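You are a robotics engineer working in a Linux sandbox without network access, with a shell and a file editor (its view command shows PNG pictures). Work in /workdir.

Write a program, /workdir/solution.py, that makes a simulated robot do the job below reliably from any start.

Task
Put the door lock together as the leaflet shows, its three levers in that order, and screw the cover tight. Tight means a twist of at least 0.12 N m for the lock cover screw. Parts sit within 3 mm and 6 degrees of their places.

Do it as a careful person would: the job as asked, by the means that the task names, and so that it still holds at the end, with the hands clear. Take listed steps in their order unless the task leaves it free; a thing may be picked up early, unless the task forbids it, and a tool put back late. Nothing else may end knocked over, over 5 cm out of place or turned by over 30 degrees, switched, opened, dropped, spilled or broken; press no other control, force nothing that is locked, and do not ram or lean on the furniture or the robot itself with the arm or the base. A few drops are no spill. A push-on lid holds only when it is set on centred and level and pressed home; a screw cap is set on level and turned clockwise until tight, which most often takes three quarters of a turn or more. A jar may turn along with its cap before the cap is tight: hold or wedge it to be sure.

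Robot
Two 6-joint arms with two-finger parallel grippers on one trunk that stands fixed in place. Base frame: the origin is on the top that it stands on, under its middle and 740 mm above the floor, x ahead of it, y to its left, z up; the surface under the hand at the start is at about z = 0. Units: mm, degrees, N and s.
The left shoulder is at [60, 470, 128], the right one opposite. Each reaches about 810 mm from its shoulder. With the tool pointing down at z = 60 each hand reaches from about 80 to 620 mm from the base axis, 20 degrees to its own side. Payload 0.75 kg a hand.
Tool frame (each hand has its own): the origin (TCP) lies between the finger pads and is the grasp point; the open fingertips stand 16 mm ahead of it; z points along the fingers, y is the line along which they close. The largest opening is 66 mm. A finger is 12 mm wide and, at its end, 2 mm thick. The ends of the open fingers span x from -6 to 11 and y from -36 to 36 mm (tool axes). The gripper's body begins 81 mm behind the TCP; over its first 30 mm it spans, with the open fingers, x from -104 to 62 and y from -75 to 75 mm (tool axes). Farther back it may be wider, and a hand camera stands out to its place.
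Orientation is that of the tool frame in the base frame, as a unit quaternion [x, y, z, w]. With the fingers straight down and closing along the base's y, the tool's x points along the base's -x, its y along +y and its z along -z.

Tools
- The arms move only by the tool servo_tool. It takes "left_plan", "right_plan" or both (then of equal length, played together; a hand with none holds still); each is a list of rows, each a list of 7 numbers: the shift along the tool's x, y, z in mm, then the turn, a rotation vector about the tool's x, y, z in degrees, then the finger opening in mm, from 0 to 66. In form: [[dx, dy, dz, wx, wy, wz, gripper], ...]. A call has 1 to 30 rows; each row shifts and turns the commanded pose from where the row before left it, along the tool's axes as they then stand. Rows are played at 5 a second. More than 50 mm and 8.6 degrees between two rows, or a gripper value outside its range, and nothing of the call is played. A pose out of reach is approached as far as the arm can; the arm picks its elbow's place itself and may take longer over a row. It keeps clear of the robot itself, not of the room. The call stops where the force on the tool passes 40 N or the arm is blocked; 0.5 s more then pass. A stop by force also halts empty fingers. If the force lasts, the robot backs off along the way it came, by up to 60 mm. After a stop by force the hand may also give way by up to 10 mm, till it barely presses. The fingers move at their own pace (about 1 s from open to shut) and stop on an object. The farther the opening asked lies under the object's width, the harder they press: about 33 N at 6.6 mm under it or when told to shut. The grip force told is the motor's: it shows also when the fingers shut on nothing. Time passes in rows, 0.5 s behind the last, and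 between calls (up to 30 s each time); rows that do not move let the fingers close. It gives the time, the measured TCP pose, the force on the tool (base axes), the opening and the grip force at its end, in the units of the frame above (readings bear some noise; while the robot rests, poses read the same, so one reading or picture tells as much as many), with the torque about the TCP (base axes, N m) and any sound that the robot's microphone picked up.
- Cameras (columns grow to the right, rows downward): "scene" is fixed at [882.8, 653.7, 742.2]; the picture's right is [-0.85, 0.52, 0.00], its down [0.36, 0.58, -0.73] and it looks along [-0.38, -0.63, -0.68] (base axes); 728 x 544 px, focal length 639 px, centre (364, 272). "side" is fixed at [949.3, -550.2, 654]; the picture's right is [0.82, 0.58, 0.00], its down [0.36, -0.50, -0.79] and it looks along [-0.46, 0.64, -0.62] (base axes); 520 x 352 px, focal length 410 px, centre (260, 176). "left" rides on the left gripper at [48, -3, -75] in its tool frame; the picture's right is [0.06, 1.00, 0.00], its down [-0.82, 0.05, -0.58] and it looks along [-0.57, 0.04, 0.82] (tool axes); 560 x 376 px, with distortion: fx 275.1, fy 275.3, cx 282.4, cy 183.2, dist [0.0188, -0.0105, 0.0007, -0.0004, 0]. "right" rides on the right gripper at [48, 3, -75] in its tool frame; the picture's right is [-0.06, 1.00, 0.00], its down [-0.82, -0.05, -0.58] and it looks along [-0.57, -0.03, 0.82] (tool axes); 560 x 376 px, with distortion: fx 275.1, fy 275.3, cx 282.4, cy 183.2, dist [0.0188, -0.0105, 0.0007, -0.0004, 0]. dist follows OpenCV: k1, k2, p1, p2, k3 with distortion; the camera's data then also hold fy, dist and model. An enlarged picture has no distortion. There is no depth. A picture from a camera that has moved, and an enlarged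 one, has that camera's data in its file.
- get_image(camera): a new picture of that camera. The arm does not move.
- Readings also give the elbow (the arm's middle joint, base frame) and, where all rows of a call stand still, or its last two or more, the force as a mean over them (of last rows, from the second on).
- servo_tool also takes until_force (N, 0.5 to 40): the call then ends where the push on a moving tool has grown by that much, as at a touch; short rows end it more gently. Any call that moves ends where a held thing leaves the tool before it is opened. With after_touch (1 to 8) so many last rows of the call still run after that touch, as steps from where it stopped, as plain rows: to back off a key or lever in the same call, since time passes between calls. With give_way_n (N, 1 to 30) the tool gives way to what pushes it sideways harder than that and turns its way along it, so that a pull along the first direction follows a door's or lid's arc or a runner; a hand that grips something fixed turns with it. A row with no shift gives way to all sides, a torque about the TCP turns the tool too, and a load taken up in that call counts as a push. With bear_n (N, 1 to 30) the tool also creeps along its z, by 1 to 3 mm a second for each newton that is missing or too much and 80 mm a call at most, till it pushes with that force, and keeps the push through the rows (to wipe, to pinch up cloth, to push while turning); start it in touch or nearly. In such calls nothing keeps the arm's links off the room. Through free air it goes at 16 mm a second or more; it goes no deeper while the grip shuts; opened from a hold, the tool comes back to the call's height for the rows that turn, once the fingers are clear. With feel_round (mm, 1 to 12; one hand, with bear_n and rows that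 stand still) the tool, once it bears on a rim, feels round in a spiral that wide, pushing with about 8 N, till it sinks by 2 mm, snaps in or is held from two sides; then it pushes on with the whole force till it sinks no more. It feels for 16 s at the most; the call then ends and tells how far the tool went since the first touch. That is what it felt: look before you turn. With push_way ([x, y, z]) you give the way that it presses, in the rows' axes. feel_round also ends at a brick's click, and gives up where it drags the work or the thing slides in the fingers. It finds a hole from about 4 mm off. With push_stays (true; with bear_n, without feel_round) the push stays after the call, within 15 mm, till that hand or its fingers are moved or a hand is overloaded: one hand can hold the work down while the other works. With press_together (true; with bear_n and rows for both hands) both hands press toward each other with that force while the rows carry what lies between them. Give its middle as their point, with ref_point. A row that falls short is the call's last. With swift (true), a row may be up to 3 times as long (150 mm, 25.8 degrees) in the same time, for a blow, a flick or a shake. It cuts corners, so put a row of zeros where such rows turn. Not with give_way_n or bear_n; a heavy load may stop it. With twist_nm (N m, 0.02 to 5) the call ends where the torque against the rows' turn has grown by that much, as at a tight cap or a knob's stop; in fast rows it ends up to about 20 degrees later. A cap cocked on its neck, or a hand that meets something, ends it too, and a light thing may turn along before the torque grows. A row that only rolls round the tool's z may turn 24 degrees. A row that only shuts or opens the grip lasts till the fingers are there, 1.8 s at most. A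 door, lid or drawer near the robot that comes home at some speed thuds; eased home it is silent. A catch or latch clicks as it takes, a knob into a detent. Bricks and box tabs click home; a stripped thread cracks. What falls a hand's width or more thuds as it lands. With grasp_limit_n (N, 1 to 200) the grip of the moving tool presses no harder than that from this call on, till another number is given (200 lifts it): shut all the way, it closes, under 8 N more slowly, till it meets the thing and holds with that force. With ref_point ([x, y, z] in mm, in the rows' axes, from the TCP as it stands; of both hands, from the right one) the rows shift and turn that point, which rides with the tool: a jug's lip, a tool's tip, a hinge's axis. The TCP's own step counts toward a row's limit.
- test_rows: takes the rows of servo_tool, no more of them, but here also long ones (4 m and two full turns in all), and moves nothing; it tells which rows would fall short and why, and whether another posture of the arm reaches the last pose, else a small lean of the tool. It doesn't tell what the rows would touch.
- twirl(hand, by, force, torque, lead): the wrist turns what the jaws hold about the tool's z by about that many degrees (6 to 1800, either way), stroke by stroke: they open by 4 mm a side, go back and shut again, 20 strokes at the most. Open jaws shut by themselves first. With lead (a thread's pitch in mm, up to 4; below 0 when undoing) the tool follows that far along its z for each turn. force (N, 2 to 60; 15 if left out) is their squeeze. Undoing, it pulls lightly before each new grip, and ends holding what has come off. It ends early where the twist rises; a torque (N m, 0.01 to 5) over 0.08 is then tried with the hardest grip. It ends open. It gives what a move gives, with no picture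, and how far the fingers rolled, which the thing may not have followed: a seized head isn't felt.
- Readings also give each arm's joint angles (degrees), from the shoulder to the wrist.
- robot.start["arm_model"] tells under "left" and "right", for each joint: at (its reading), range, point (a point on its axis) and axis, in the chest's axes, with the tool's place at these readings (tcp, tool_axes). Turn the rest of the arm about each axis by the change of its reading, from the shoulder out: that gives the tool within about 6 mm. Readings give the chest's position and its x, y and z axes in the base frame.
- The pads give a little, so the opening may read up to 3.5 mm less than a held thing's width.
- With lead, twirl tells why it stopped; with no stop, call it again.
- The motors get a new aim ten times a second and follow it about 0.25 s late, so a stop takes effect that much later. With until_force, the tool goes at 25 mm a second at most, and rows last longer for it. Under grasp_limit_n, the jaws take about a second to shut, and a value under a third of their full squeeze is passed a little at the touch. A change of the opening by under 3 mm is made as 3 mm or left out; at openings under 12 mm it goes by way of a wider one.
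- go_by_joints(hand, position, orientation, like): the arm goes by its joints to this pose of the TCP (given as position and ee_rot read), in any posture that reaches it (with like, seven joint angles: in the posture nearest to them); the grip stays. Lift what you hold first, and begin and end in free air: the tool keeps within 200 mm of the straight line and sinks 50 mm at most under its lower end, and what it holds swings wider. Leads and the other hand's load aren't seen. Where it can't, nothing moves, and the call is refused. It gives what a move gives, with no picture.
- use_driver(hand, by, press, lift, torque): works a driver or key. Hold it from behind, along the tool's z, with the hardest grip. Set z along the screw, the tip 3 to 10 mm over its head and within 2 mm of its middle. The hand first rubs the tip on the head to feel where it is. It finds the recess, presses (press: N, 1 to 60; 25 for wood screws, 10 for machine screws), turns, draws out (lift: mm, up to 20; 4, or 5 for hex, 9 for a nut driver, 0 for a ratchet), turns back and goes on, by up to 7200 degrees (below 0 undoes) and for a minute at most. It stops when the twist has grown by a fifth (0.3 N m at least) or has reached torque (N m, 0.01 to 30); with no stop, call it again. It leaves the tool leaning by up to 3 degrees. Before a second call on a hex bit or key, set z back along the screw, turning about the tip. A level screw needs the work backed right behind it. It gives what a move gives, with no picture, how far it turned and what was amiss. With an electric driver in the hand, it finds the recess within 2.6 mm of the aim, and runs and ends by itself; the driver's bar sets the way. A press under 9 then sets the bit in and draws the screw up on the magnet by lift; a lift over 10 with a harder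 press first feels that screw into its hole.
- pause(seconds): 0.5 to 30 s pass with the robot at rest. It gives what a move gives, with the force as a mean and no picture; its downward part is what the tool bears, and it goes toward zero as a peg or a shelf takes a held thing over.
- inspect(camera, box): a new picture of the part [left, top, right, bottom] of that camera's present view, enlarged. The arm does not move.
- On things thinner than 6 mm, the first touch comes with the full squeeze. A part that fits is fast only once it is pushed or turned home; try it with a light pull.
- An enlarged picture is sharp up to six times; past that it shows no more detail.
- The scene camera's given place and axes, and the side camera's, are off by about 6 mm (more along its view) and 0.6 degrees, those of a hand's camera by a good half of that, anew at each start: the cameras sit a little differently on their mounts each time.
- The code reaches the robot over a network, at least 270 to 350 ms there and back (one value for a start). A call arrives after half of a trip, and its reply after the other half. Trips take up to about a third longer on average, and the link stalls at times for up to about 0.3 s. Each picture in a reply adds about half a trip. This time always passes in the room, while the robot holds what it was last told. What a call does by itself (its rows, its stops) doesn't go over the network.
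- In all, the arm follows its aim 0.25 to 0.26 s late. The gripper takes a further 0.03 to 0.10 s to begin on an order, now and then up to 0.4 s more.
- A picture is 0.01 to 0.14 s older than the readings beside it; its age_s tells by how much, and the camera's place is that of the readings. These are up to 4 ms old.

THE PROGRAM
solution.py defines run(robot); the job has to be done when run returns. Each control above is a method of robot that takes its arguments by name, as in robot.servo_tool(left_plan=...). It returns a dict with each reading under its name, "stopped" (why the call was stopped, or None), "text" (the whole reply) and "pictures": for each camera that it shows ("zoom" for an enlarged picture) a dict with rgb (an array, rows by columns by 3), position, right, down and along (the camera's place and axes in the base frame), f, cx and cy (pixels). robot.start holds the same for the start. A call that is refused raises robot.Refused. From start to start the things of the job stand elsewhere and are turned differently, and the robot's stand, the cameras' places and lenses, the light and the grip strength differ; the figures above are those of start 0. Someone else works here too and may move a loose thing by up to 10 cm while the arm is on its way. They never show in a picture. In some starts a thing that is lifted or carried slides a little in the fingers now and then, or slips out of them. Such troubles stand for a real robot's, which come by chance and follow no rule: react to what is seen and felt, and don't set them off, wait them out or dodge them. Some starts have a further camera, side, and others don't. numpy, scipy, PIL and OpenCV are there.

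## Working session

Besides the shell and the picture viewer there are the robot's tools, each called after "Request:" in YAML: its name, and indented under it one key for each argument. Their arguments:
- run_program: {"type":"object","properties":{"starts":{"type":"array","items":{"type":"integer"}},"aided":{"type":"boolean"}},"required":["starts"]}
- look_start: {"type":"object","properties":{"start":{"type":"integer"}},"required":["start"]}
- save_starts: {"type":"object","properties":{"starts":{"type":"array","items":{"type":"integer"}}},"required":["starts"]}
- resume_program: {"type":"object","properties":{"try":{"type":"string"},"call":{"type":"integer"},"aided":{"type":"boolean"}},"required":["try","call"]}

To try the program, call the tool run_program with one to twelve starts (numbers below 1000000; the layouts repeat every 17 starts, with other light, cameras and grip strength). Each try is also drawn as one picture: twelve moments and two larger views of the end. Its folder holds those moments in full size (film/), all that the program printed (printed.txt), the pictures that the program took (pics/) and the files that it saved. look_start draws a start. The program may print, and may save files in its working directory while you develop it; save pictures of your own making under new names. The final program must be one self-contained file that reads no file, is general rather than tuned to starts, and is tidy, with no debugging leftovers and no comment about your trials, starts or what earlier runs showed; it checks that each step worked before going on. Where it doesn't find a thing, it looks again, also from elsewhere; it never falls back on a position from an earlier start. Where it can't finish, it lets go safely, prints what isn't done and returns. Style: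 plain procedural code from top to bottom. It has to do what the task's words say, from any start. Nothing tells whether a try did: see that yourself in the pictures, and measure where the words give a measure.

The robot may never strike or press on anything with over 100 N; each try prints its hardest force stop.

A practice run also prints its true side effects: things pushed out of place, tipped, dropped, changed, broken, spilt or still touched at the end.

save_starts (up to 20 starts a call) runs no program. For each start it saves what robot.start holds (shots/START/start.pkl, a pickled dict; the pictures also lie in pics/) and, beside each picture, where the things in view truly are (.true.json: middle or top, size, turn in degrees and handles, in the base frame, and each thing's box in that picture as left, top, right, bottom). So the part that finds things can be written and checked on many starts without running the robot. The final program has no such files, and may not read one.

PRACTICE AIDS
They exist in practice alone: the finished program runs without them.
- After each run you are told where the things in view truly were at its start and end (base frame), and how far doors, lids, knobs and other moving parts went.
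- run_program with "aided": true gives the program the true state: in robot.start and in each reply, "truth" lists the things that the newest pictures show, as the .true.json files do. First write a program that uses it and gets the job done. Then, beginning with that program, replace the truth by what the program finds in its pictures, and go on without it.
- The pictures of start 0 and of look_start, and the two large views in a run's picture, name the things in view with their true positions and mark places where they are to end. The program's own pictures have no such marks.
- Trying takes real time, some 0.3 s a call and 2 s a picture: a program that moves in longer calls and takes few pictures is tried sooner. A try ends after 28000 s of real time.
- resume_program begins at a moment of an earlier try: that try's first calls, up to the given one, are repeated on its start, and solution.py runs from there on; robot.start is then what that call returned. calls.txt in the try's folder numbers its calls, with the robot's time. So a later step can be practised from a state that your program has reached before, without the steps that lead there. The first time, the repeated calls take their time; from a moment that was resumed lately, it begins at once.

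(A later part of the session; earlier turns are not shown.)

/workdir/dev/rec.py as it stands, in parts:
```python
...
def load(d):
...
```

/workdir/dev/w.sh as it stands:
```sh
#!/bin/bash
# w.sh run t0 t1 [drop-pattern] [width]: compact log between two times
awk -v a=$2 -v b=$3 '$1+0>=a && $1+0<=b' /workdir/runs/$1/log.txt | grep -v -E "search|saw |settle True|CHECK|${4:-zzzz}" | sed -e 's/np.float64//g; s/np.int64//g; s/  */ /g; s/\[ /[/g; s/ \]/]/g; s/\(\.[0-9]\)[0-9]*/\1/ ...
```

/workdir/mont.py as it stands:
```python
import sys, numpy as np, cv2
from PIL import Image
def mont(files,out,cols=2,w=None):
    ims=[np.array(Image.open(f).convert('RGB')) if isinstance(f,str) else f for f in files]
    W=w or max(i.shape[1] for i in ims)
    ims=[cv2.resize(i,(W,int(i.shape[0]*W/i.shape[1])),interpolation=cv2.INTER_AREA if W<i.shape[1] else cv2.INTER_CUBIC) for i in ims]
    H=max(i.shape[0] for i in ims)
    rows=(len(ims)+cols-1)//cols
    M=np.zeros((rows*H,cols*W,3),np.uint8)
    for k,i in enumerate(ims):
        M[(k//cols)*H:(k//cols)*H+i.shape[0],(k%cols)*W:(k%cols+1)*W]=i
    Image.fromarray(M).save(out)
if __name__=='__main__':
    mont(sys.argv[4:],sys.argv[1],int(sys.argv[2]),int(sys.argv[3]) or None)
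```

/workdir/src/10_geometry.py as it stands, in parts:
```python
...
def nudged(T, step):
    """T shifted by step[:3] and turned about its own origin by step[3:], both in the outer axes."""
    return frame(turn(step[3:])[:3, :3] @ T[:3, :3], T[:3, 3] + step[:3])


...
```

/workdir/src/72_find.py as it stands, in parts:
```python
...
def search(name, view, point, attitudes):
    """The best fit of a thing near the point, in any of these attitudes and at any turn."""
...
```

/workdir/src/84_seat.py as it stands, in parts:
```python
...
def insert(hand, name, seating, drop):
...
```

View /workdir/m1.png

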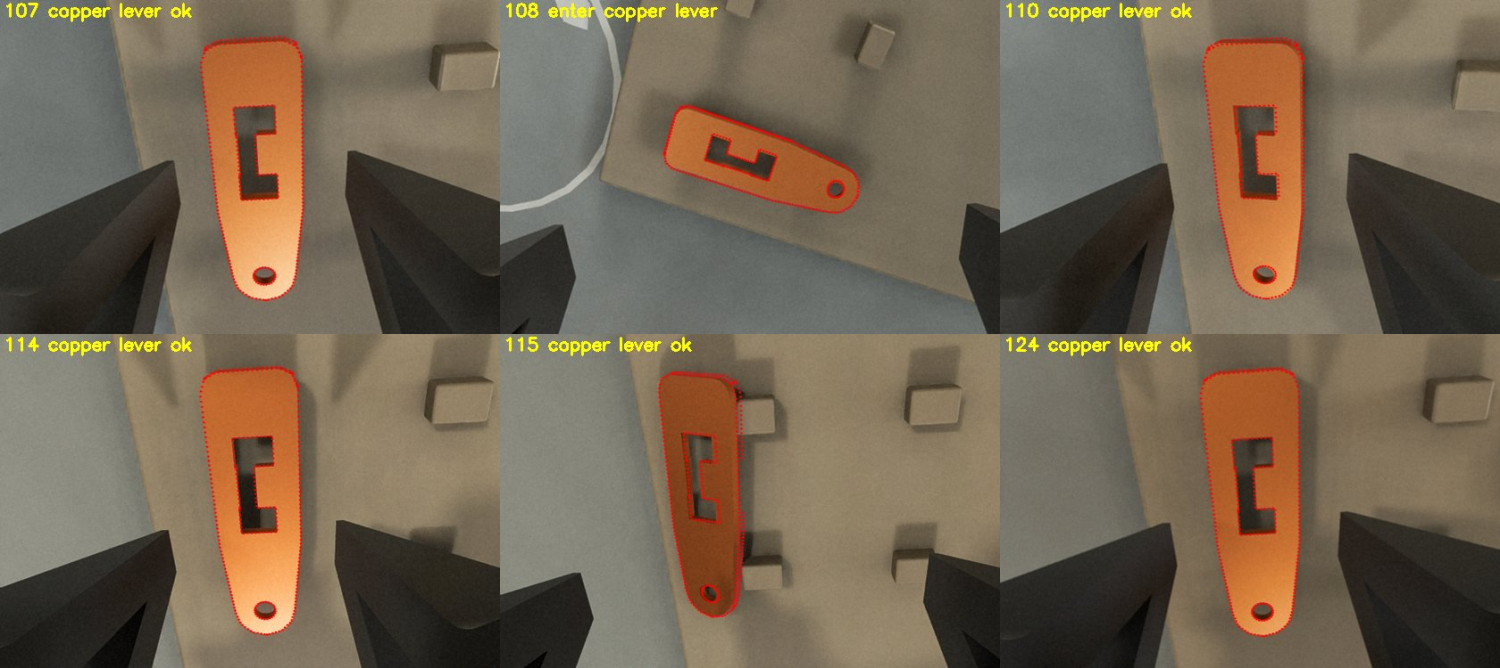

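```bash
cd /workdir; dev/w.sh 028_start1 221 372 zzz 150; echo; dev/w.sh 028_start1 570 620 zzz 150; grep -A12 CRASH runs/028_start1/log.txt | head -40
```

```text
221 #50 case right True 
221 #51 follower right True 
221 REVIEW follower True [-0.3 0.3 -0 0.1 0 -0.1]
221 ==== 3 fitting the spring real 327
227 best_grip right spring ((0.7), (813), 25) lean 5 [0. 0. 2.2]
232 #52 spring right True 
235 #53 spring right True 
240 grasp right [432.6 -385.5 1.5] F [-1. 0.6 3.5] M [0 0. 0] w 8.7 32.8 None
242 #54 spring right True 
242 seat_plan spring cost 1.3 drop 4.5 lean 1
248 #55 spring right True 
248 #56 case right True 
248 at seat spring [2.3 -2.3 33 -0 -0.7 -0.2] ('TRUE', [3.2, -2.2, 35.1], 'tilt', 147)
251 #57 spring right True 
251 #58 case right True 
251 at seat spring [-1 -1.8 17.4 -0.1 1 -0.1] ('TRUE', [0.2, -2, 20.1], 'tilt', 147)
263 sink spring [0.3 -0.3 10.2 0 0.1 0] F [-0.2 -0.9 0.6] ('TRUE', [1.2, -1.1, 13.1], 'tilt', 147)
264 sink spring [1.7 -1.6 9.5 -0.3 -0.4 0] F [2.7 4.8 -0.6] ('TRUE', [3.2, -2.2, 12.1], 'tilt', 147)
265 sink spring [1.3 -1.2 9.4 -0.6 -0.8 -0] F [4.4 6.5 2.] ('TRUE', [2.2, -1.1, 12.1], 'tilt', 147)
266 sink spring [0.9 -0.9 8.7 -0.6 -0.8 -0] F [2.8 3.4 7.6] ('TRUE', [2.2, -1.1, 11.1], 'tilt', 147)
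268 sink spring [0.2 -1 5.1 -0.7 -0.9 -0] F [2.9 2.5 6.5] ('TRUE', [1.2, -1.1, 9.1], 'tilt', 145)
268 #59 spring right True 
268 #60 case right True 
268 at seat spring [1.2 -1.6 4.9 0.7 -1.4 0.9] ('TRUE', [1.2, -1.1, 9.1], 'tilt', 145)
279 #61 case right True 
279 #62 spring right True 
279 #63 case scene True 
279 #64 spring scene True 
279 #65 case side True 
279 #66 spring side True 
279 REVIEW spring False [1.7 -0.2 4.9 -0.4 -0.5 0]
287 best_grip right spring ((1.1), (812), 19) lean 1 [0. 0. 1.]
289 #67 spring right True 
292 #68 spring right True 
297 grasp right [347.5 -8 35.6] F [3. 2.2 -0.3] M [-0 0 0] w 8.8 33.2 None
299 #69 spring right True 
299 seat_plan spring cost 0.3 drop 2.5 lean 3
301 #70 spring right True 
301 #71 case right True 
301 at seat spring [1.2 0.8 28.4 -0.1 0.3 -0.2] ('TRUE', [1.3, 0.9, 34.1], 'tilt', 133)
304 #72 spring right True 
304 #73 case right True 
304 at seat spring [0.7 1.2 15.9 1.6 0.2 0.5] ('TRUE', [1.4, 1.9, 22.1], 'tilt', 132)
312 sink spring [0.9 -0.8 10.4 -0 -0.3 0] F [0.1 0.2 1.1] ('TRUE', [1.3, -0.1, 16.1], 'tilt', 130)
313 sink spring [1.3 -0.9 7.9 -0 -0.3 0] F [0.5 0.8 1.3] ('TRUE', [2.3, -0.1, 14.1], 'tilt', 130)
314 sink spring [1.1 -0.8 5.2 -0.2 -0.3 0.] F [0.9 1.2 2.6] ('TRUE', [1.3, -0.1, 11.1], 'tilt', 130)
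315 sink spring [0.5 -0.3 1.5 0. -0.1 -0] F [0.6 0.9 1.4] ('TRUE', [1.3, -0.1, 7.1], 'tilt', 131)
315 #74 spring right True 
315 #75 case right True 
315 at seat spring [-5.7 -0.7 -0.1 0 0.3 5.2] ('TRUE', [1.3, -0.1, 7.1], 'tilt', 131)
326 #76 case right True 
326 #77 spring right True 
326 #78 case scene True 
326 #79 spring scene True 
326 #80 case side True 
326 #81 spring side True 
326 REVIEW spring False [7.3 -0.7 6.2 -0.1 -1.6 -3.6]
333 best_grip right spring ((1.3), (816), 19) lean 12 [-0.1 0. 0.9]
335 #82 spring right True 
337 #83 spring right True 
343 grasp right [345.2 -5.1 36.5] F [-1.1 -0.7 5.3] M [-0 0 0] w 10.5 32.8 None
345 #84 spring right True 
345 seat_plan spring cost 1 drop 4.5 lean 7
347 #85 spring right True 
347 #86 case right True 
347 at seat spring [-3 0.5 27.1 -0 1.5 -0.1] ('TRUE', [-3.7, 0.2, 30.1], 'tilt', 120)
350 #87 spring right True 
350 #88 case right True 
350 at seat spring [0.6 0.3 15.6 -3.7 2.6 -0.8] ('TRUE', [0.3, -0, 19.1], 'tilt', 120)
358 sink spring [1.8 -0.4 11.9 0 -0.4 0] F [0.3 1. 1.3] ('TRUE', [2.2, -1.1, 15.1], 'tilt', 122)
359 sink spring [1.5 -0.5 7.9 0.1 -0.1 -0.2] F [1.2 0.3 0.8] ('TRUE', [1.2, -1.1, 11.1], 'tilt', 123)
361 sink spring [1.6 -0.6 5.1 -0.3 -0.2 -0.2] F [2.1 4. -1.3] ('TRUE', [1.2, -1.1, 9.1], 'tilt', 122)
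361 #89 spring right True 
361 #90 case right True 
361 at seat spring [2.2 -0.6 4.7 -0.7 1.2 0.2] ('TRUE', [1.2, -1.1, 9.1], 'tilt', 122)

570 sink copper lever [0.1 -0.6 0.8 -0.2 -0.2 0] F [2. 0.7 4.7] ('TRUE', [0.5, -0.8, 2.5], 'tilt', 5)
570 #137 copper lever right True 
570 #138 case right True 
570 at seat copper lever [0.2 -0.4 0.7 -0.1 -2.8 0.4] ('TRUE', [0.5, -0.8, 2.5], 'tilt', 5)
578 #139 case right True 
578 #140 copper lever right True 
578 REVIEW copper lever True [0.2 -0.3 -0.7 0 0.4 0.8]
578 ==== 8 checking the parts in the case real 833
589 #141 case right True 
589 #142 latch right True 
589 #143 follower right True 
589 #144 spring right True 
589 #145 copper lever right True 
589 best_grip right copper lever ((3.0), (108), 25) lean 5 [-10. 0. 1.5]
595 #146 copper lever right True 
599 #147 copper lever right True 
609 !! grasp the fingers did not get hold of the copper lever
609 !! bring_in the fingers did not get hold of the copper lever
609 !! fit_part the fingers did not get hold of the copper lever
609 !! check_inside the fingers did not get hold of the copper lever
616 #148 case right True 
616 #149 latch right True 
616 #150 follower right False share 0.1 len 1247
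616 #151 spring right True 
616 #152 copper lever right True 
616 LOCATE follower [374.8 -47.1 27.9]
 943.8 CRASH Traceback (most recent call last):
  File "/workdir/dev/x.py", line 119, in go
    reason=persist(getattr(_l,step.__name__) if step.__name__!='g' else step,*arguments)
  File "/workdir/src/90_run.py", line 136, in persist
    if step(*arguments):
       ~~~~^^^^^^^^^^^^
  File "/workdir/dev/x.py", line 51, in g
    try: r=f(*a,**k)
           ~^^^^^^^^
  File "/workdir/src/90_run.py", line 49, in check_inside
    if not look_at(hand, name, 0.42, adrift(name, 1, 3)):
           ~~~~~~~^^^^^^^^^^^^^^^^^^^^^^^^^^^^^^^^^^^^^^
  File "/workdir/src/70_look.py", line 108, in look_at
```

```bash
cd /workdir; cat > dev/an9.py <<'E'
import re,sys,glob,numpy as np,collections
for d in sorted(glob.glob('/workdir/runs/%s*'%sys.argv[1])):
    T=collections.defaultdict(list)
    for l in open(d+'/log.txt'):
        l=l.replace('np.float64','')
        m=re.search(r"at seat ([a-z ]+) \[([^\]]*)\] \('TRUE', \[([^\]]*)\]",l)
        if m:
            b=np.array(m[2].split(),float); t=np.array(m[3].split(','),float)
            T[m[1].strip()].append(b[:3]-t)
    print(d[-10:],' | '.join('%s %s'%(k[:5],' '.join('%.1f'%x for x in np.median(v,0))) for k,v in T.items()))
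E
python dev/an9.py 028; python - <<'E'
import pickle,glob,numpy as np
np.set_printoptions(precision=2,suppress=True,linewidth=170)
import sys; sys.path.insert(0,'/workdir/dev')
from load import *
for d in sorted(glob.glob('/workdir/runs/028*')):
    for cp in ('1','3','7'):
        try: a,b,n=pickle.load(open(d+'/cp_%s.pkl'%cp,'rb'))
        except Exception: continue
        s=b['state']; mount=inv(TIP)@nudged(np.eye(4),np.array(MOUNTS['right']))
        print(d[-8:],cp,gap(mount,s['right camera']),np.sqrt(np.diag(a['cov'])[b['slots']['right camera']])[:3],s['right'][:6],'case z %.2f'%s['case'][2,3],a['lenses']['right']['f'])
E
```

```text
028_start0 latch 0.0 0.7 0.1 | follo 0.3 0.1 -1.1 | sprin -0.9 0.8 -2.2 | dead  0.1 0.8 0.5 | brass 0.0 0.6 -1.0 | blued 0.2 0.5 -1.0
028_start1 latch 0.0 -0.2 -0.2 | follo -0.3 -0.3 -0.9 | sprin -0.0 -0.1 -4.2 | dead  -0.9 -0.5 0.4 | brass -0.2 0.3 -1.1 | blued -0.2 0.1 -1.6 | coppe -0.3 0.3 -1.5
28_start13 latch -1.7 1.1 2.3 | follo -0.1 0.5 -0.5 | sprin 0.4 0.7 -2.3 | dead  -0.7 0.3 0.5 | brass -0.5 -0.9 0.0 | blued -0.3 -0.6 -1.4 | coppe -0.7 -0.7 -0.9 | cover 9.8 0.9 2.8 | first 0.5 -1.4 -0.4
028_start2 latch 1.5 -0.1 1.8 | follo 0.1 0.5 -0.5 | sprin 0.0 0.5 -2.2 | dead  -0.1 -0.1 0.4 | brass 0.2 -0.4 -0.7 | blued 0.0 -0.4 -1.0 | coppe 0.3 0.6 -0.8 | cover 1.0 -0.7 1.6 | first -0.3 -1.0 -1.2 | secon -1.1 -0.0 -1.0 | drive 3.7 0.7 0.1
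028_start3 latch 0.3 0.6 0.5 | follo 0.3 0.0 0.4 | sprin -0.6 0.2 -1.3 | dead  -0.3 -0.8 0.4 | brass 0.5 -0.4 -0.5 | blued 0.3 -0.0 -0.9 | coppe 0.5 -0.1 -0.6 | cover 1.0 0.5 -3.0 | first 0.3 0.5 0.4 | secon -0.2 0.5 -0.3 | drive 3.8 0.0 0.8
028_start4 latch -1.1 -0.0 -0.1
028_start5 latch 0.6 -0.2 0.3 | follo 0.1 -0.2 -0.6 | sprin 0.0 0.0 -2.1 | dead  0.2 -0.5 0.7 | brass 0.5 -0.9 -0.9 | blued 0.7 -0.3 -1.9 | coppe 0.5 -0.5 -1.2 | cover 0.7 0.3 0.6
028_start6 latch 0.6 0.3 -0.2 | follo -0.1 -0.1 -0.3 | sprin -1.7 0.5 -3.1
8_start0 1 [-0.97  3.23 -1.04  0.03  0.   -0.22] [0.16 0.2  0.19] [ 0.25 -0.03  0.15 -2.21 -0.17 -1.29] case z -0.09 275.1
8_start0 3 [-0.91  3.36 -1.    0.09 -0.05 -0.19] [0.11 0.16 0.17] [ 0.94  0.38 -0.49 -2.62  0.18 -0.85] case z -0.13 275.1
8_start0 7 [-0.9   3.42 -0.99  0.13 -0.06 -0.17] [0.08 0.13 0.16] [ 0.98  0.02 -0.48 -2.66  0.07 -0.71] case z -0.03 275.1
8_start1 1 [ 1.15 -0.33  2.59 -0.16 -0.02 -0.1 ] [0.16 0.17 0.18] [-1.01 -1.22  1.6   5.49 -1.24  1.07] case z -0.06 275.1
8_start1 3 [ 1.16 -0.18  2.61 -0.06 -0.03 -0.07] [0.11 0.14 0.16] [-1.23 -0.78  1.12  5.79 -1.51  0.66] case z -0.10 275.1
8_start1 7 [ 1.12 -0.1   2.61 -0.02 -0.   -0.05] [0.08 0.12 0.15] [-1.31 -0.55  0.81  5.83 -1.28  0.6 ] case z -0.13 275.1
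_start13 1 [-2.13 -1.48 -0.89 -0.12  0.05  0.14] [0.15 0.2  0.18] [-0.91 -0.8   0.76  2.27 -0.1   0.78] case z 0.21 275.1
_start13 3 [-2.23 -1.62 -0.97 -0.19  0.14  0.1 ] [0.12 0.17 0.17] [-0.75 -0.86  0.94  2.44 -1.56  1.11] case z 0.36 275.1
_start13 7 [-2.3  -1.46 -1.01 -0.11  0.19  0.15] [0.11 0.16 0.16] [-0.76 -0.84  0.98  2.53 -1.67  0.96] case z 0.38 275.1
8_start2 1 [-1.8  -2.37  2.82 -0.37 -0.23  0.24] [0.15 0.18 0.18] [-0.09 -0.61  1.03  0.7   0.15  0.4 ] case z -0.16 275.1
8_start2 3 [-1.82 -2.08  2.81 -0.2  -0.21  0.31] [0.09 0.14 0.16] [-0.3   0.12  0.    0.9   1.03 -0.19] case z -0.15 275.1
8_start2 7 [-1.86 -2.1   2.79 -0.21 -0.18  0.31] [0.08 0.12 0.16] [-0.44  0.33 -0.22  0.92  1.19 -0.58] case z -0.21 275.1
8_start3 1 [ 5.41 -0.59 -6.04  0.05 -0.17 -0.28] [0.18 0.2  0.23] [-0.49 -0.37  0.6  -1.59 -0.24  2.27] case z 0.15 275.1
8_start3 3 [ 5.49 -0.42 -6.04  0.15 -0.22 -0.24] [0.13 0.17 0.21] [ 0.23 -0.19 -0.22 -1.61 -0.53  2.56] case z 0.46 275.1
8_start3 7 [ 5.46 -0.24 -6.1   0.25 -0.19 -0.2 ] [0.1  0.14 0.2 ] [ 0.17 -0.23 -0.22 -1.59 -0.46  2.35] case z 0.46 275.1
8_start4 1 [ 3.61 -2.39  0.27  0.23  0.05 -0.05] [0.19 0.22 0.21] [-0.9   0.17 -0.46  1.42  2.33 -4.94] case z -0.09 275.1
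8_start5 1 [ 3.88 -2.56 -0.2  -0.29 -0.03  0.03] [0.16 0.17 0.19] [ 1.19  0.63 -1.54 -2.3   1.8   0.12] case z -0.06 275.1
8_start5 3 [ 3.82 -2.54 -0.27 -0.28  0.02  0.04] [0.13 0.16 0.18] [ 0.67  0.58 -0.93 -2.92  0.44 -0.62] case z 0.09 275.1
8_start5 7 [ 3.99 -2.45 -0.21 -0.22 -0.11  0.05] [0.09 0.14 0.17] [ 0.83  0.18 -0.12 -2.92 -0.22 -0.25] case z 0.03 275.1
8_start6 1 [-1.42  0.14  4.49 -0.1  -0.21 -0.05] [0.14 0.17 0.17] [-0.3  -0.87  1.39  2.78 -0.61  1.55] case z 0.00 275.1
8_start6 3 [-1.45  0.29  4.47 -0.01 -0.19 -0.01] [0.1  0.13 0.15] [-0.47 -0.19  0.03  2.96 -0.2   0.92] case z 0.05 275.1
```

```bash
cd /workdir; grep -h INSIDE runs/028*/log.txt | sed -e 's/np.float64//g' | sort -k3,3 -s | cut -c8-100; grep -h REVIEW runs/028*/log.txt | sed -e 's/np.float64//g; s/  */ /g' | cut -d' ' -f3- | sort -s -k2,2 | cut -c8-80 | awk '{printf "%s | ", $0; if (NR%2==0) print ""}'
```

```text
INSIDE blued lever ('TRUE', [0.0, -1.7, 0.5], 'tilt', 0) 3.0
INSIDE blued lever ('TRUE', [0.0, -1.7, 0.5], 'tilt', 0) 3.0
INSIDE blued lever ('TRUE', [0.3, 0.7, 0.5], 'tilt', 0) 0.0
INSIDE blued lever ('TRUE', [0.0, 0.2, 0.5], 'tilt', 0) 0.0
INSIDE blued lever ('TRUE', [-0.6, -0.4, 0.5], 'tilt', 0) 0.0
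INSIDE blued lever ('TRUE', [-0.5, -0.8, 0.5], 'tilt', 0) 1.0
INSIDE brass lever ('TRUE', [0.0, -1.7, 0.5], 'tilt', 0) 4.0
INSIDE brass lever ('TRUE', [0.0, -1.7, 0.5], 'tilt', 0) 4.0
INSIDE brass lever ('TRUE', [0.3, 0.7, 0.5], 'tilt', 0) 0.0
INSIDE brass lever ('TRUE', [0.0, -0.8, 0.5], 'tilt', 0) 0.0
INSIDE brass lever ('TRUE', [0.3, 0.8, 0.5], 'tilt', 0) -1.0
INSIDE brass lever ('TRUE', [-0.5, -0.8, 0.5], 'tilt', 0) 1.0
INSIDE copper lever ('TRUE', [0.0, -1.7, 0.5], 'tilt', 0) 3.0
INSIDE copper lever ('TRUE', [0.0, -1.7, 0.5], 'tilt', 0) 3.0
INSIDE copper lever ('TRUE', [0.3, -0.3, 0.5], 'tilt', 0) 0.0
INSIDE copper lever ('TRUE', [0.0, 0.2, 0.5], 'tilt', 0) 0.0
INSIDE copper lever ('TRUE', [-0.7, 0.6, 0.5], 'tilt', 0) -1.0
INSIDE copper lever ('TRUE', [-0.4, 0.2, 0.5], 'tilt', 0) 0.0
INSIDE dead bolt ('TRUE', [0.1, -0.3, 0.5], 'tilt', 0) 0.0
INSIDE dead bolt ('TRUE', [0.1, -0.3, 0.5], 'tilt', 0) 0.0
INSIDE dead bolt ('TRUE', [0.3, 0.6, 0.5], 'tilt', 0) 0.0
INSIDE dead bolt ('TRUE', [0.1, -0.1, 0.5], 'tilt', 0) 0.0
INSIDE dead bolt ('TRUE', [0.1, 0.1, 0.5], 'tilt', 0) 0.0
INSIDE dead bolt ('TRUE', [-0.4, 0.3, 0.5], 'tilt', 0) 0.0
INSIDE follower ('TRUE', [-375.8, -15.0, -27.6], 'tilt', 90) 146.0
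INSIDE follower ('TRUE', [-389.1, -18.0, -27.6], 'tilt', 0) 141.0
INSIDE follower ('TRUE', [0.8, 1.2, 0.4], 'tilt', 0) -137.0
INSIDE follower ('TRUE', [0.1, -0.1, 0.4], 'tilt', 0) 44.0
INSIDE follower ('TRUE', [-0.4, 0.3, 0.4], 'tilt', 0) -134.0
INSIDE follower ('TRUE', [-0.9, -0.1, 0.4], 'tilt', 0) -134.0
INSIDE latch ('TRUE', [0.5, 0.3, 0.2], 'tilt', 0) 0.0
INSIDE latch ('TRUE', [0.5, 0.3, 0.2], 'tilt', 0) 0.0
INSIDE latch ('TRUE', [-0.2, 0.3, 0.2], 'tilt', 0) 0.0
INSIDE latch ('TRUE', [-0.3, -0.9, 0.2], 'tilt', 0) 0.0
INSIDE latch ('TRUE', [-0.3, -0.3, 0.2], 'tilt', 0) 0.0
INSIDE latch ('TRUE', [-0.9, 0.8, 0.2], 'tilt', 0) 0.0
INSIDE spring ('TRUE', [-0.3, -0.6, 0.1], 'tilt', 90) 178.0
INSIDE spring ('TRUE', [-0.3, -0.6, 0.1], 'tilt', 90) 178.0
INSIDE spring ('TRUE', [0.4, -0.1, 0.1], 'tilt', 0) -179.0
INSIDE spring ('TRUE', [-0.2, -0.4, 0.1], 'tilt', 22) -2.0
INSIDE spring ('TRUE', [-0.3, -0.3, 0.1], 'tilt', 22) -178.0
INSIDE spring ('TRUE', [0.3, -0.0, 0.1], 'tilt', 0) 1.0
rue [ 0.63 -0.2 0.06 -0.01 0.07 0.4 ] | rue [ 0.8 0.69 0.65 0.01 -0.45 0.54] | 
True [ 0.1 0.12 -0.68 -0.39 0.2 -0.51] | rue [-0.94 -0.27 -0.14 0.07 -0.1 0.01] | 
True [-0.72 0.49 -1.15 1.87 0.49 0.01] | blued lever True [-0.53 0.07 0.07 1.79 0.18 -0.7 ] | 
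blued lever True [-0.01 -0.35 -0.24 -1.47 -0.54 0.59] | blued lever True [-0.45 -0.01 -0.4 -0.27 -0.04 -0.05] | 
blued lever True [ 0.23 -0.02 -0.97 0.35 0.41 -0.07] | blued lever True [-0.46 -0.22 -1.22 -0.16 0.75 0.46] | 
brass lever True [-0.64 0.04 0.76 0.86 -0. -0.57] | brass lever True [ 0.8 -0.49 0.99 -0.31 0.52 0.91] | 
brass lever True [-0.03 0.6 0.35 0.08 0.74 -0.45] | brass lever True [0.19 0.02 0.37 0.17 0.52 1.14] | 
brass lever True [-0.23 0.42 1.01 1.4 -0.19 -0.33] | brass lever True [-0.28 -0.39 0.99 -0.39 0.15 0.81] | 
copper lever True [ 0.26 -0.37 -0.76 0.07 0.4 0.87] | copper lever True [ 0.53 -0.48 -0.91 -1.04 -1.13 -0.19] | 
copper lever True [-0.34 0. -0.2 0.25 0.43 -0.5 ] | copper lever True [ 0.18 0.11 -0.21 -2.88 0.5 0.41] | 
cover True [ 0.65 0.15 -0.32 -0.34 0.3 0.12] | cover True [ 0.6 0.11 0.91 -0.11 -0.01 -0.04] | 
dead bolt True [ 0.01 -0.02 -0.18 -0.11 0.38 0.42] | dead bolt True [ 1.15 -0.08 0.52 -1.13 0.62 -0.28] | 
dead bolt True [-0.39 -0.38 1.5 0.1 0.89 -0.16] | dead bolt True [-0.83 0.4 1.18 -0.39 0.78 0.03] | 
dead bolt True [-0.48 -0.51 0.88 -1.44 0.53 -0.09] | dead bolt True [-0.29 0.42 0.46 -0.3 0.54 -0.14] | 
follower True [ 0.37 -0.6 -0.01 -0.26 -0.12 -0.02] | follower True [-0.39 0.36 -0.08 0.19 0.08 -0.18] | 
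follower True [ 0.12 0.04 -0.22 -0.25 -0.1 0.01] | follower True [-0.08 0.02 0.15 -0.47 -0.07 0.19] | 
follower True [ 0.21 -0.29 0.03 0.41 -0.05 -0.16] | follower True [-0.02 -0.46 0.56 0.29 -0.18 0.19] | 
follower True [-0.08 -0.12 0.01 0.4 -0.34 0.1 ] | follower True [-0.36 0.08 0.12 0.21 -0.16 0.18] | 
follower True [-0.21 0.56 0.17 -0.02 -0.19 -0.62] | latch True [ 0.26 0.22 -0.03 0.7 -0.28 0.06] | 
latch True [ 0.39 0.38 -0.37 0.16 0.09 0.05] | latch True [ 0.36 -0.07 0.24 -0.27 0.38 -0.54] | 
latch True [-0.24 -0.51 -0.23 -1.67 -0.18 0.18] | latch True [-0.12 0.06 -0.33 -0.2 -0.08 0.04] | 
latch True [ 0.48 0.37 0.31 0.22 0.49 -0.07] | latch True [-0.59 0.51 1.1 0.25 -0.85 0.17] | 
latch True [-0.06 0.15 -0.33 1.86 -0.2 -0.24] | ever True [ 0.38 0.02 -0.68 0.57 1.59 0.81] | 
lever True [ 0.15 -0.05 -1.15 0.24 0.64 0.49] | crew True [-0.5 -1. -0.18 -3.47 0.55 0.56] | 
crew True [-0.04 0.01 -4.74 -0.03 -0.53 -0.02] | screw True [-0.13 -1.21 0.48 -5.32 -0.58 -0.32] | 
crew True [-0.29 0.11 -0.02 0.35 0.65 -0.61] | crew True [-0.17 -0.03 -4.79 0.18 0.12 -0.09] | 
screw True [-0.2 -0.04 -0.03 0.37 0.3 -0.6 ] | screw True [-0.1 -0.13 -4.38 -0.04 -0.21 -0.1 ] | 
spring True [-0.42 0.03 0.26 -0.45 -0.84 1.01] | spring False [ 1.75 -0.23 4.99 -0.46 -0.54 0.01] | 
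spring False [ 7.38 -0.72 6.26 -0.17 -1.64 -3.64] | spring True [-1.01 -0.24 -0.05 -0.32 -2.02 -2.45] | 
spring True [ 0.59 -0.12 0.5 0.78 1.03 0.41] | spring True [-0.71 0.86 1.57 1.48 -0.12 0.08] | 
spring True [ 0.92 -0.25 0.58 0.11 -1.52 2.41] | spring True [ 0.91 -0.11 1.52 0.22 -0.96 0.59] | 
spring True [ 0.39 0.27 0.66 -0.9 -1.91 -1.08] | 
```

```bash
cd /workdir; python mont.py m1.png 3 520 runs/028_start1/v{059,062,064,077,143,145,147,150,152}.jpg
```

```text
(no output)
```

View /workdir/m1.png

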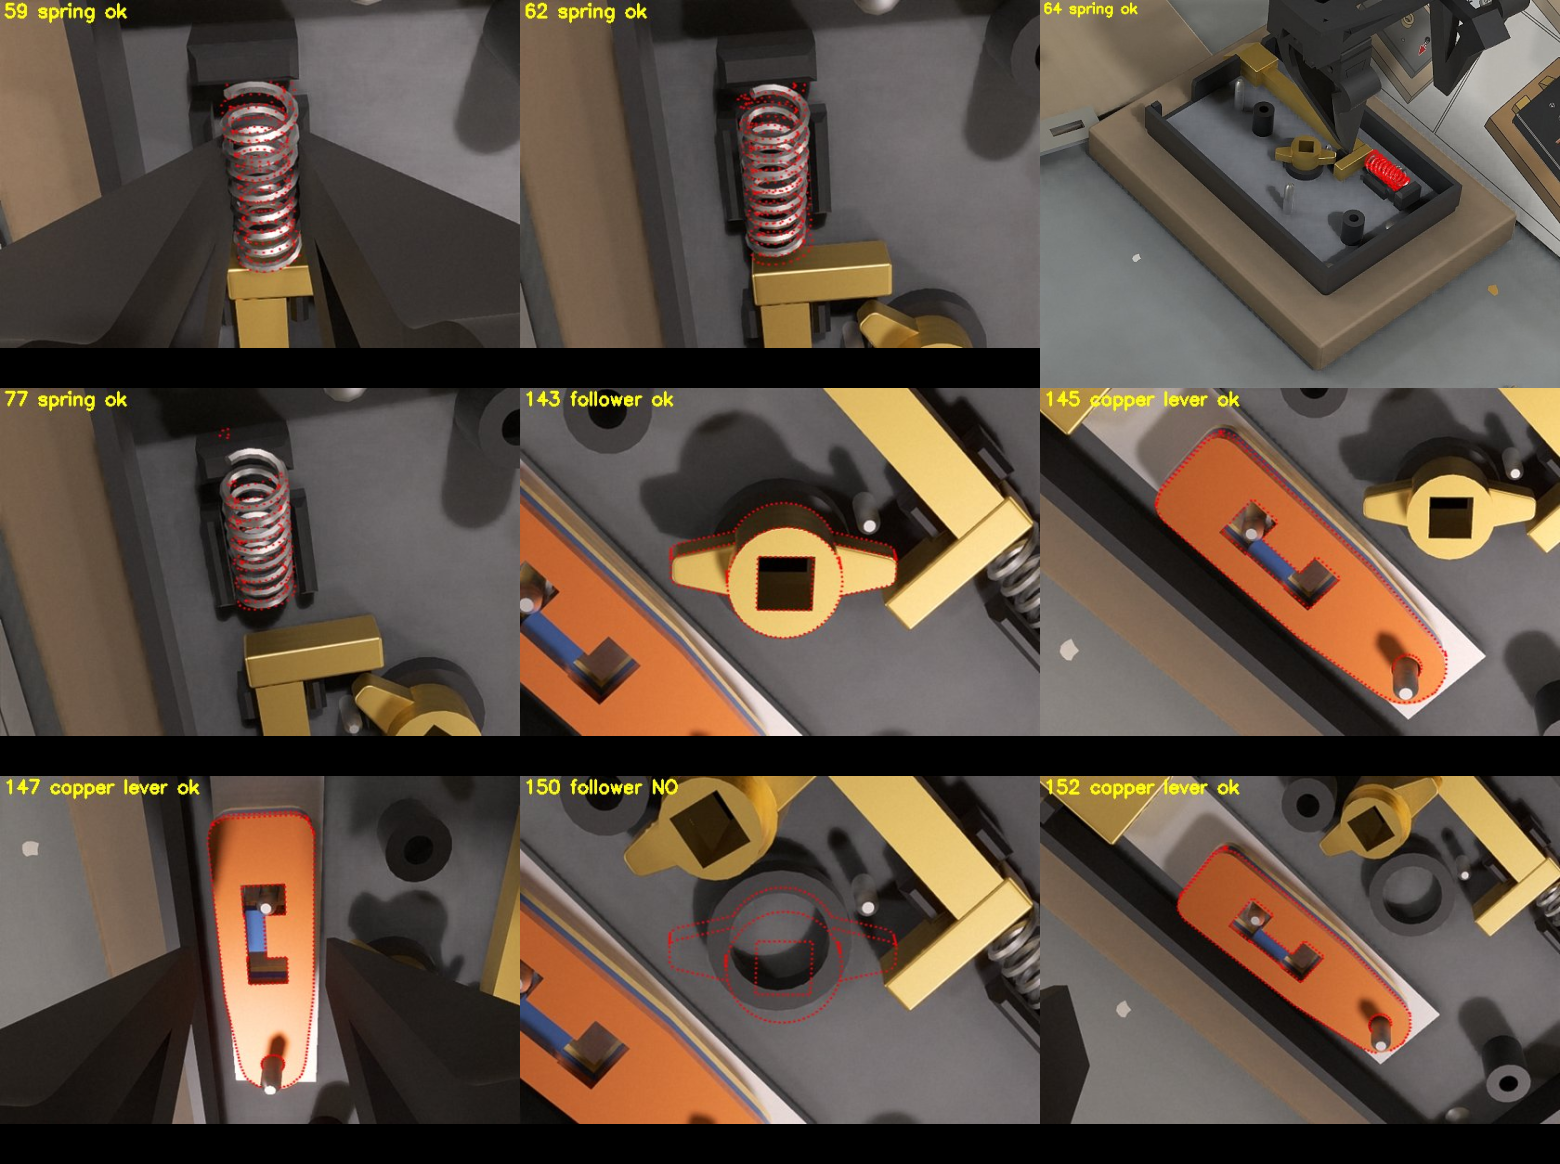

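```bash
cd /workdir; cat > dev/tr.py <<'E'
"""tr.py RUN t0 t1 word : true poses of a thing over time, also relative to the case."""
import sys; sys.path.insert(0,'/workdir/dev')
import pickle,numpy as np
np.set_printoptions(precision=1,suppress=True)
f=open('/workdir/runs/%s/log.pkl'%sys.argv[1],'rb'); t0,t1=float(sys.argv[2]),float(sys.argv[3]); last={}; case=None; n=-1
while True:
    try: name,k,r,tag=pickle.load(f); n+=1
    except Exception: break
    tr=r.get('truth',[]); t=r.get('time_s',None)
    if t is not None: now=t
    for x in tr:
        if x['name']=='rim lock case': case=x
    if not t0<=now<=t1: continue
    out=[]
    for x in tr:
        if any(w in x['name'] for w in sys.argv[4].split(',')):
            a=np.radians(case['yaw']); d=np.array(x['centre'],float)-np.r_[case['centre'][:2],0]
            out.append('%s %s y%d t%d rel %s'%(x['name'][-9:],[int(v) for v in x['centre']],x['yaw'],x['tilt'],np.array([d[0]*np.cos(a)+d[1]*np.sin(a),-d[0]*np.sin(a)+d[1]*np.cos(a)])))
    out=' | '.join(out)
    if out and out!=last.get(0): print(n,'%.0f'%now,out); last[0]=out
E
python dev/tr.py 028_start1 262 290 spring; python dev/tr.py 028_start1 314 335 spring; python dev/tr.py 028_start1 360 374 spring;  awk '$1+0>=268 && $1+0<=280' runs/028_start1/log.txt | grep -v search | sed -e 's/np.float64//g; s/  */ /g' | cut -c1-170
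```

```text
189 263 ch spring [351, -18, 46] y-87 t147 rel [38.4 26. ]
190 264 ch spring [352, -16, 45] y-87 t147 rel [40.4 24.9]
191 266 ch spring [351, -17, 45] y-87 t147 rel [39.4 26. ]
192 267 ch spring [351, -17, 44] y-87 t147 rel [39.4 26. ]
193 268 ch spring [351, -18, 42] y-87 t145 rel [38.4 26. ]
196 271 ch spring [350, -19, 41] y-88 t145 rel [37.5 27.1]
197 272 ch spring [351, -19, 41] y-88 t145 rel [37.4 26.1]
198 273 ch spring [350, -19, 42] y-88 t145 rel [37.5 27.1]
199 274 ch spring [351, -18, 42] y-88 t144 rel [38.4 26. ]
200 276 ch spring [350, -18, 39] y-91 t130 rel [38.5 27. ]
232 314 ch spring [350, -18, 44] y-86 t130 rel [38.5 27. ]
233 316 ch spring [350, -18, 40] y-86 t131 rel [38.5 27. ]
236 319 ch spring [351, -13, 43] y-91 t130 rel [43.4 25.8]
237 320 ch spring [349, -12, 43] y-91 t131 rel [44.5 27.7]
238 321 ch spring [349, -13, 43] y-91 t131 rel [43.5 27.8]
239 322 ch spring [350, -13, 40] y-90 t130 rel [43.5 26.8]
271 361 ch spring [350, -18, 42] y-92 t122 rel [38.4 26. ]
274 364 ch spring [350, -19, 42] y-93 t122 rel [37.4 26.1]
275 365 ch spring [349, -21, 41] y-93 t122 rel [35.5 27.2]
276 366 ch spring [350, -19, 41] y-93 t122 rel [37.4 26.1]
278 369 ch spring [349, -20, 33] y-88 t90 rel [36.5 27.1]
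 268.0 sink spring [ 0.27 -1.02 5.12 -0.75 -0.9 -0.07] F [2.9 2.5 6.5] ('TRUE', [1.2, -1.1, 9.1], 'tilt', 145)
 268.0 saw spring right step [ 0.03 1.34 -0.31 0.77 -0. 2.87] surprise 13 support 0.58
 268.0 observe #59 spring right True 
 268.0 saw case right step [-0.54 -0.39 -0.08 0.03 0.01 -0.04] surprise 1 support 0.68
 268.0 observe #60 case right True 
 268.0 at seat spring [ 1.2 -1.6 4.93 0.73 -1.44 0.91] ('TRUE', [1.2, -1.1, 9.1], 'tilt', 145)
 273.1 settle True calls 3 [-0.43 -0.11 -0.21 -0.12 -0. 0.01]
 279.5 saw case right step [ 0.08 0.43 -0.59 -0.04 -0.17 0.14] surprise 2 support 0.68
 279.5 observe #61 case right True 
 279.5 saw spring right step [-1.11 1.86 0.69 0.52 0.03 -0.35] surprise 3 support 0.52
 279.5 observe #62 spring right True 
 279.5 saw case scene step [-1.52 -0.99 -1.17 0.02 0. -0.01] surprise 2 support 0.63
 279.5 observe #63 case scene True 
 279.5 saw spring scene step [ 0.24 -0.06 0.71 -1.05 -0.07 1.08] surprise 2 support 0.74
 279.5 observe #64 spring scene True 
 279.5 saw case side step [ 9.56 -21.7 -2.55 -0.45 -0.28 0.13] surprise 2 support 0.69
 279.5 observe #65 case side True 
 279.5 saw spring side step [-0.69 -2.37 -1.57 0.29 0.01 0.14] surprise 4 support 0.65
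 279.5 observe #66 spring side True 
 279.5 REVIEW spring False [ 1.75 -0.23 4.99 -0.46 -0.54 0.01]
```

```bash
cd /workdir; for s in 2 3 13 5; do grep "====" runs/028_start$s/log.txt | awk '{printf "%d:%s ", $1, ($(NF-1)=="real"?$NF:$(NF-2))}'; echo; done; nproc; free -g | head -2; du -sh runs; df -h /workdir | tail -1
```

```text
0:0 98:163 720:996 758:1035 856:1166 899:1216 957:1294 1008:1361 1071:1447 1081:1458 1760:3107 1958:3537 2431:4297 2567:4586 2577:4591 
0:0 139:231 247:389 293:448 349:521 422:597 479:673 541:772 642:919 714:1065 1005:1628 1262:2417 1539:3032 1765:3670 1774:3675 
0:0 84:134 217:344 356:505 429:597 511:677 563:745 616:827 690:931 702:945 795:1136 2112:4449 
0:0 128:236 300:466 357:529 410:591 480:672 530:737 577:810 657:1024 675:1040 778:1210 1132:1648 
2
               total        used        free      shared  buff/cache   available
Mem:               3           0           3           0           0           3
2.8G	runs
/dev/vda        252G  4.3G   77G   6% /
```

```bash
cd /workdir; dev/w.sh 028_start2 1147 1272 'sink' 150; echo; dev/w.sh 028_start3 792 826 sink 150; python - <<'E'
import re
for s,a,b in ((2,1160,1230),(3,792,826)):
    print([m[1] for l in open('/workdir/runs/028_start%d/log.txt'%s) if a<=float(l.split()[0])<=b and (m:=re.search(r'#(\d+) case',l))])
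E
```

```text
1147 #210 case left True 
1147 DRAGGED [387.5 127.1 3.1]
1147 best_grip left cover ((0.6), (481), 37) lean 11 [1.8 2.6 7.1]
1152 #211 cover left True 
1155 #212 cover left True 
1163 grasp left [596.6 263.3 18.3] F [-4.1 1.2 -0.5] M [-0 -0 0] w 20.9 21 None
1165 #213 cover left True 
1165 seat_plan cover cost 0.2 drop 0 lean 19
1172 #214 cover left True 
1172 #215 case left True 
1172 at seat cover [-0.7 0.4 18.7 5.9 2.2 -7.7] ('TRUE', [-0.9, 1.1, 17.2], 'tilt', 6)
1175 #216 cover left True 
1175 #217 case left True 
1175 at seat cover [2.1 -2.1 10.9 -0.1 -0 0] ('TRUE', [-2, 0.1, 7.2], 'tilt', 1)
1192 #218 cover left True 
1192 #219 case left True 
1192 at seat cover [2 -0.7 9.7 -3.6 0.1 -0.5] ('TRUE', [-3.9, 1.2, 5.2], 'tilt', 4)
1194 #220 cover left True 
1194 #221 case left True 
1194 at seat cover [-1.3 1.3 11.3 0.2 -0.7 0.7] ('TRUE', [-5.9, 2.3, 6.2], 'tilt', 0)
1213 #222 cover left True 
1213 #223 case left True 
1213 at seat cover [-0.2 -1.4 10 -3.6 0.6 0.3] ('TRUE', [-5, 0.3, 5.2], 'tilt', 4)
1216 #224 cover left True 
1216 #225 case left True 
1216 at seat cover [-0.3 1.3 10.6 0.1 -0.6 0.2] ('TRUE', [-4.8, 3.3, 6.2], 'tilt', 0)
1232 #226 cover left True 
1232 #227 case left True 
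1232 at seat cover [0.6 0.5 10.1 -1 -0.5 -0.4] ('TRUE', [-2.9, 2.2, 5.2], 'tilt', 1)
1234 #228 cover left True 
1234 #229 case left True 
1234 at seat cover [0.6 0.7 10.1 -0.3 -0.4 -0.1] ('TRUE', [-2.9, 2.2, 6.2], 'tilt', 0)
1250 #230 cover left True 
1250 #231 case left True 
1250 at seat cover [0.9 0.5 9.8 -0.5 -0.4 0] ('TRUE', [-2.9, 1.2, 6.2], 'tilt', 1)
1252 #232 cover left True 
1252 #233 case left True 
1252 at seat cover [0.4 -3.1 10 -0.1 -0.5 0.1] ('TRUE', [-2.9, 1.2, 6.2], 'tilt', 0)
1269 #234 cover left True 
1269 #235 case left True 
1269 at seat cover [1.2 -0.2 9.4 -0.6 -0.5 0.3] ('TRUE', [-3.8, 4.2, 5.2], 'tilt', 1)
1269 !! bring_in the cover does not go down into its seat
1269 !! fit_part the cover does not go down into its seat

792 #156 case left True 
792 DRAGGED [369.1 104.4 2.8]
792 best_grip left cover ((0.4), (368), 37) lean 1 [1.8 1.3 5]
797 #157 cover left True 
799 #158 cover left True 
813 grasp left [607.2 348.7 19] F [5.9 -1.6 0.3] M [0 -0 0] w 20.9 25 None
815 #159 cover left True 
815 seat_plan cover cost 0 drop 0 lean 9
825 #160 cover left True 
825 #161 case left False share 0.8 len 50
825 !! look_at_seat the case is not where it was
825 !! bring_in the case is not where it was
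825 !! fit_part the case is not where it was
['215', '217', '219', '221', '223', '225']
['156', '161']
```

```bash
cd /workdir; python mont.py m1.png 3 520 runs/028_start2/v{213,214,215,217,219,221}.jpg runs/028_start3/v{160,161}.jpg runs/028_start13/v$(grep -E 'observe #[0-9]+ case left' runs/028_start13/log.txt | awk '$1>765 && $1<790' | head -1 | sed 's/.*#\([0-9]*\).*/\1/').jpg; awk '$1+0>=1170 && $1+0<=1195' runs/028_start2/log.txt | grep -E "saw" | sed -e 's/np.float64//g; s/  */ /g' | cut -c1-170
```

```text
1172.1 saw cover left step [-0.53 1.14 -0.57 5.68 2.11 -7.59] surprise 408 support 0.81
1172.1 saw case left step [ 0.22 0.44 -0.7 0.29 0.04 0.27] surprise 1 support 0.69
1175.1 saw cover left step [ 0.03 -0.3 0.06 0.2 0.11 0.35] surprise 2 support 0.82
1175.1 saw case left step [-3.66 1.61 -2.9 0.35 0.3 0.03] surprise 18 support 0.33
1192.0 saw cover left step [ 0.22 -0.9 1.14 -3.34 0.24 -0.79] surprise 38 support 0.72
1192.0 saw case left step [-2.09 -0.27 -3.33 -0.74 -0.03 -0.26] surprise 30 support 0.19
1194.6 saw cover left step [-0.07 0.5 -0.54 0.07 -1.07 0.92] surprise 15 support 0.69
1194.6 saw case left step [ 0.48 -0.29 -1.3 -0.05 0.19 0.31] surprise 5 support 0.65
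```

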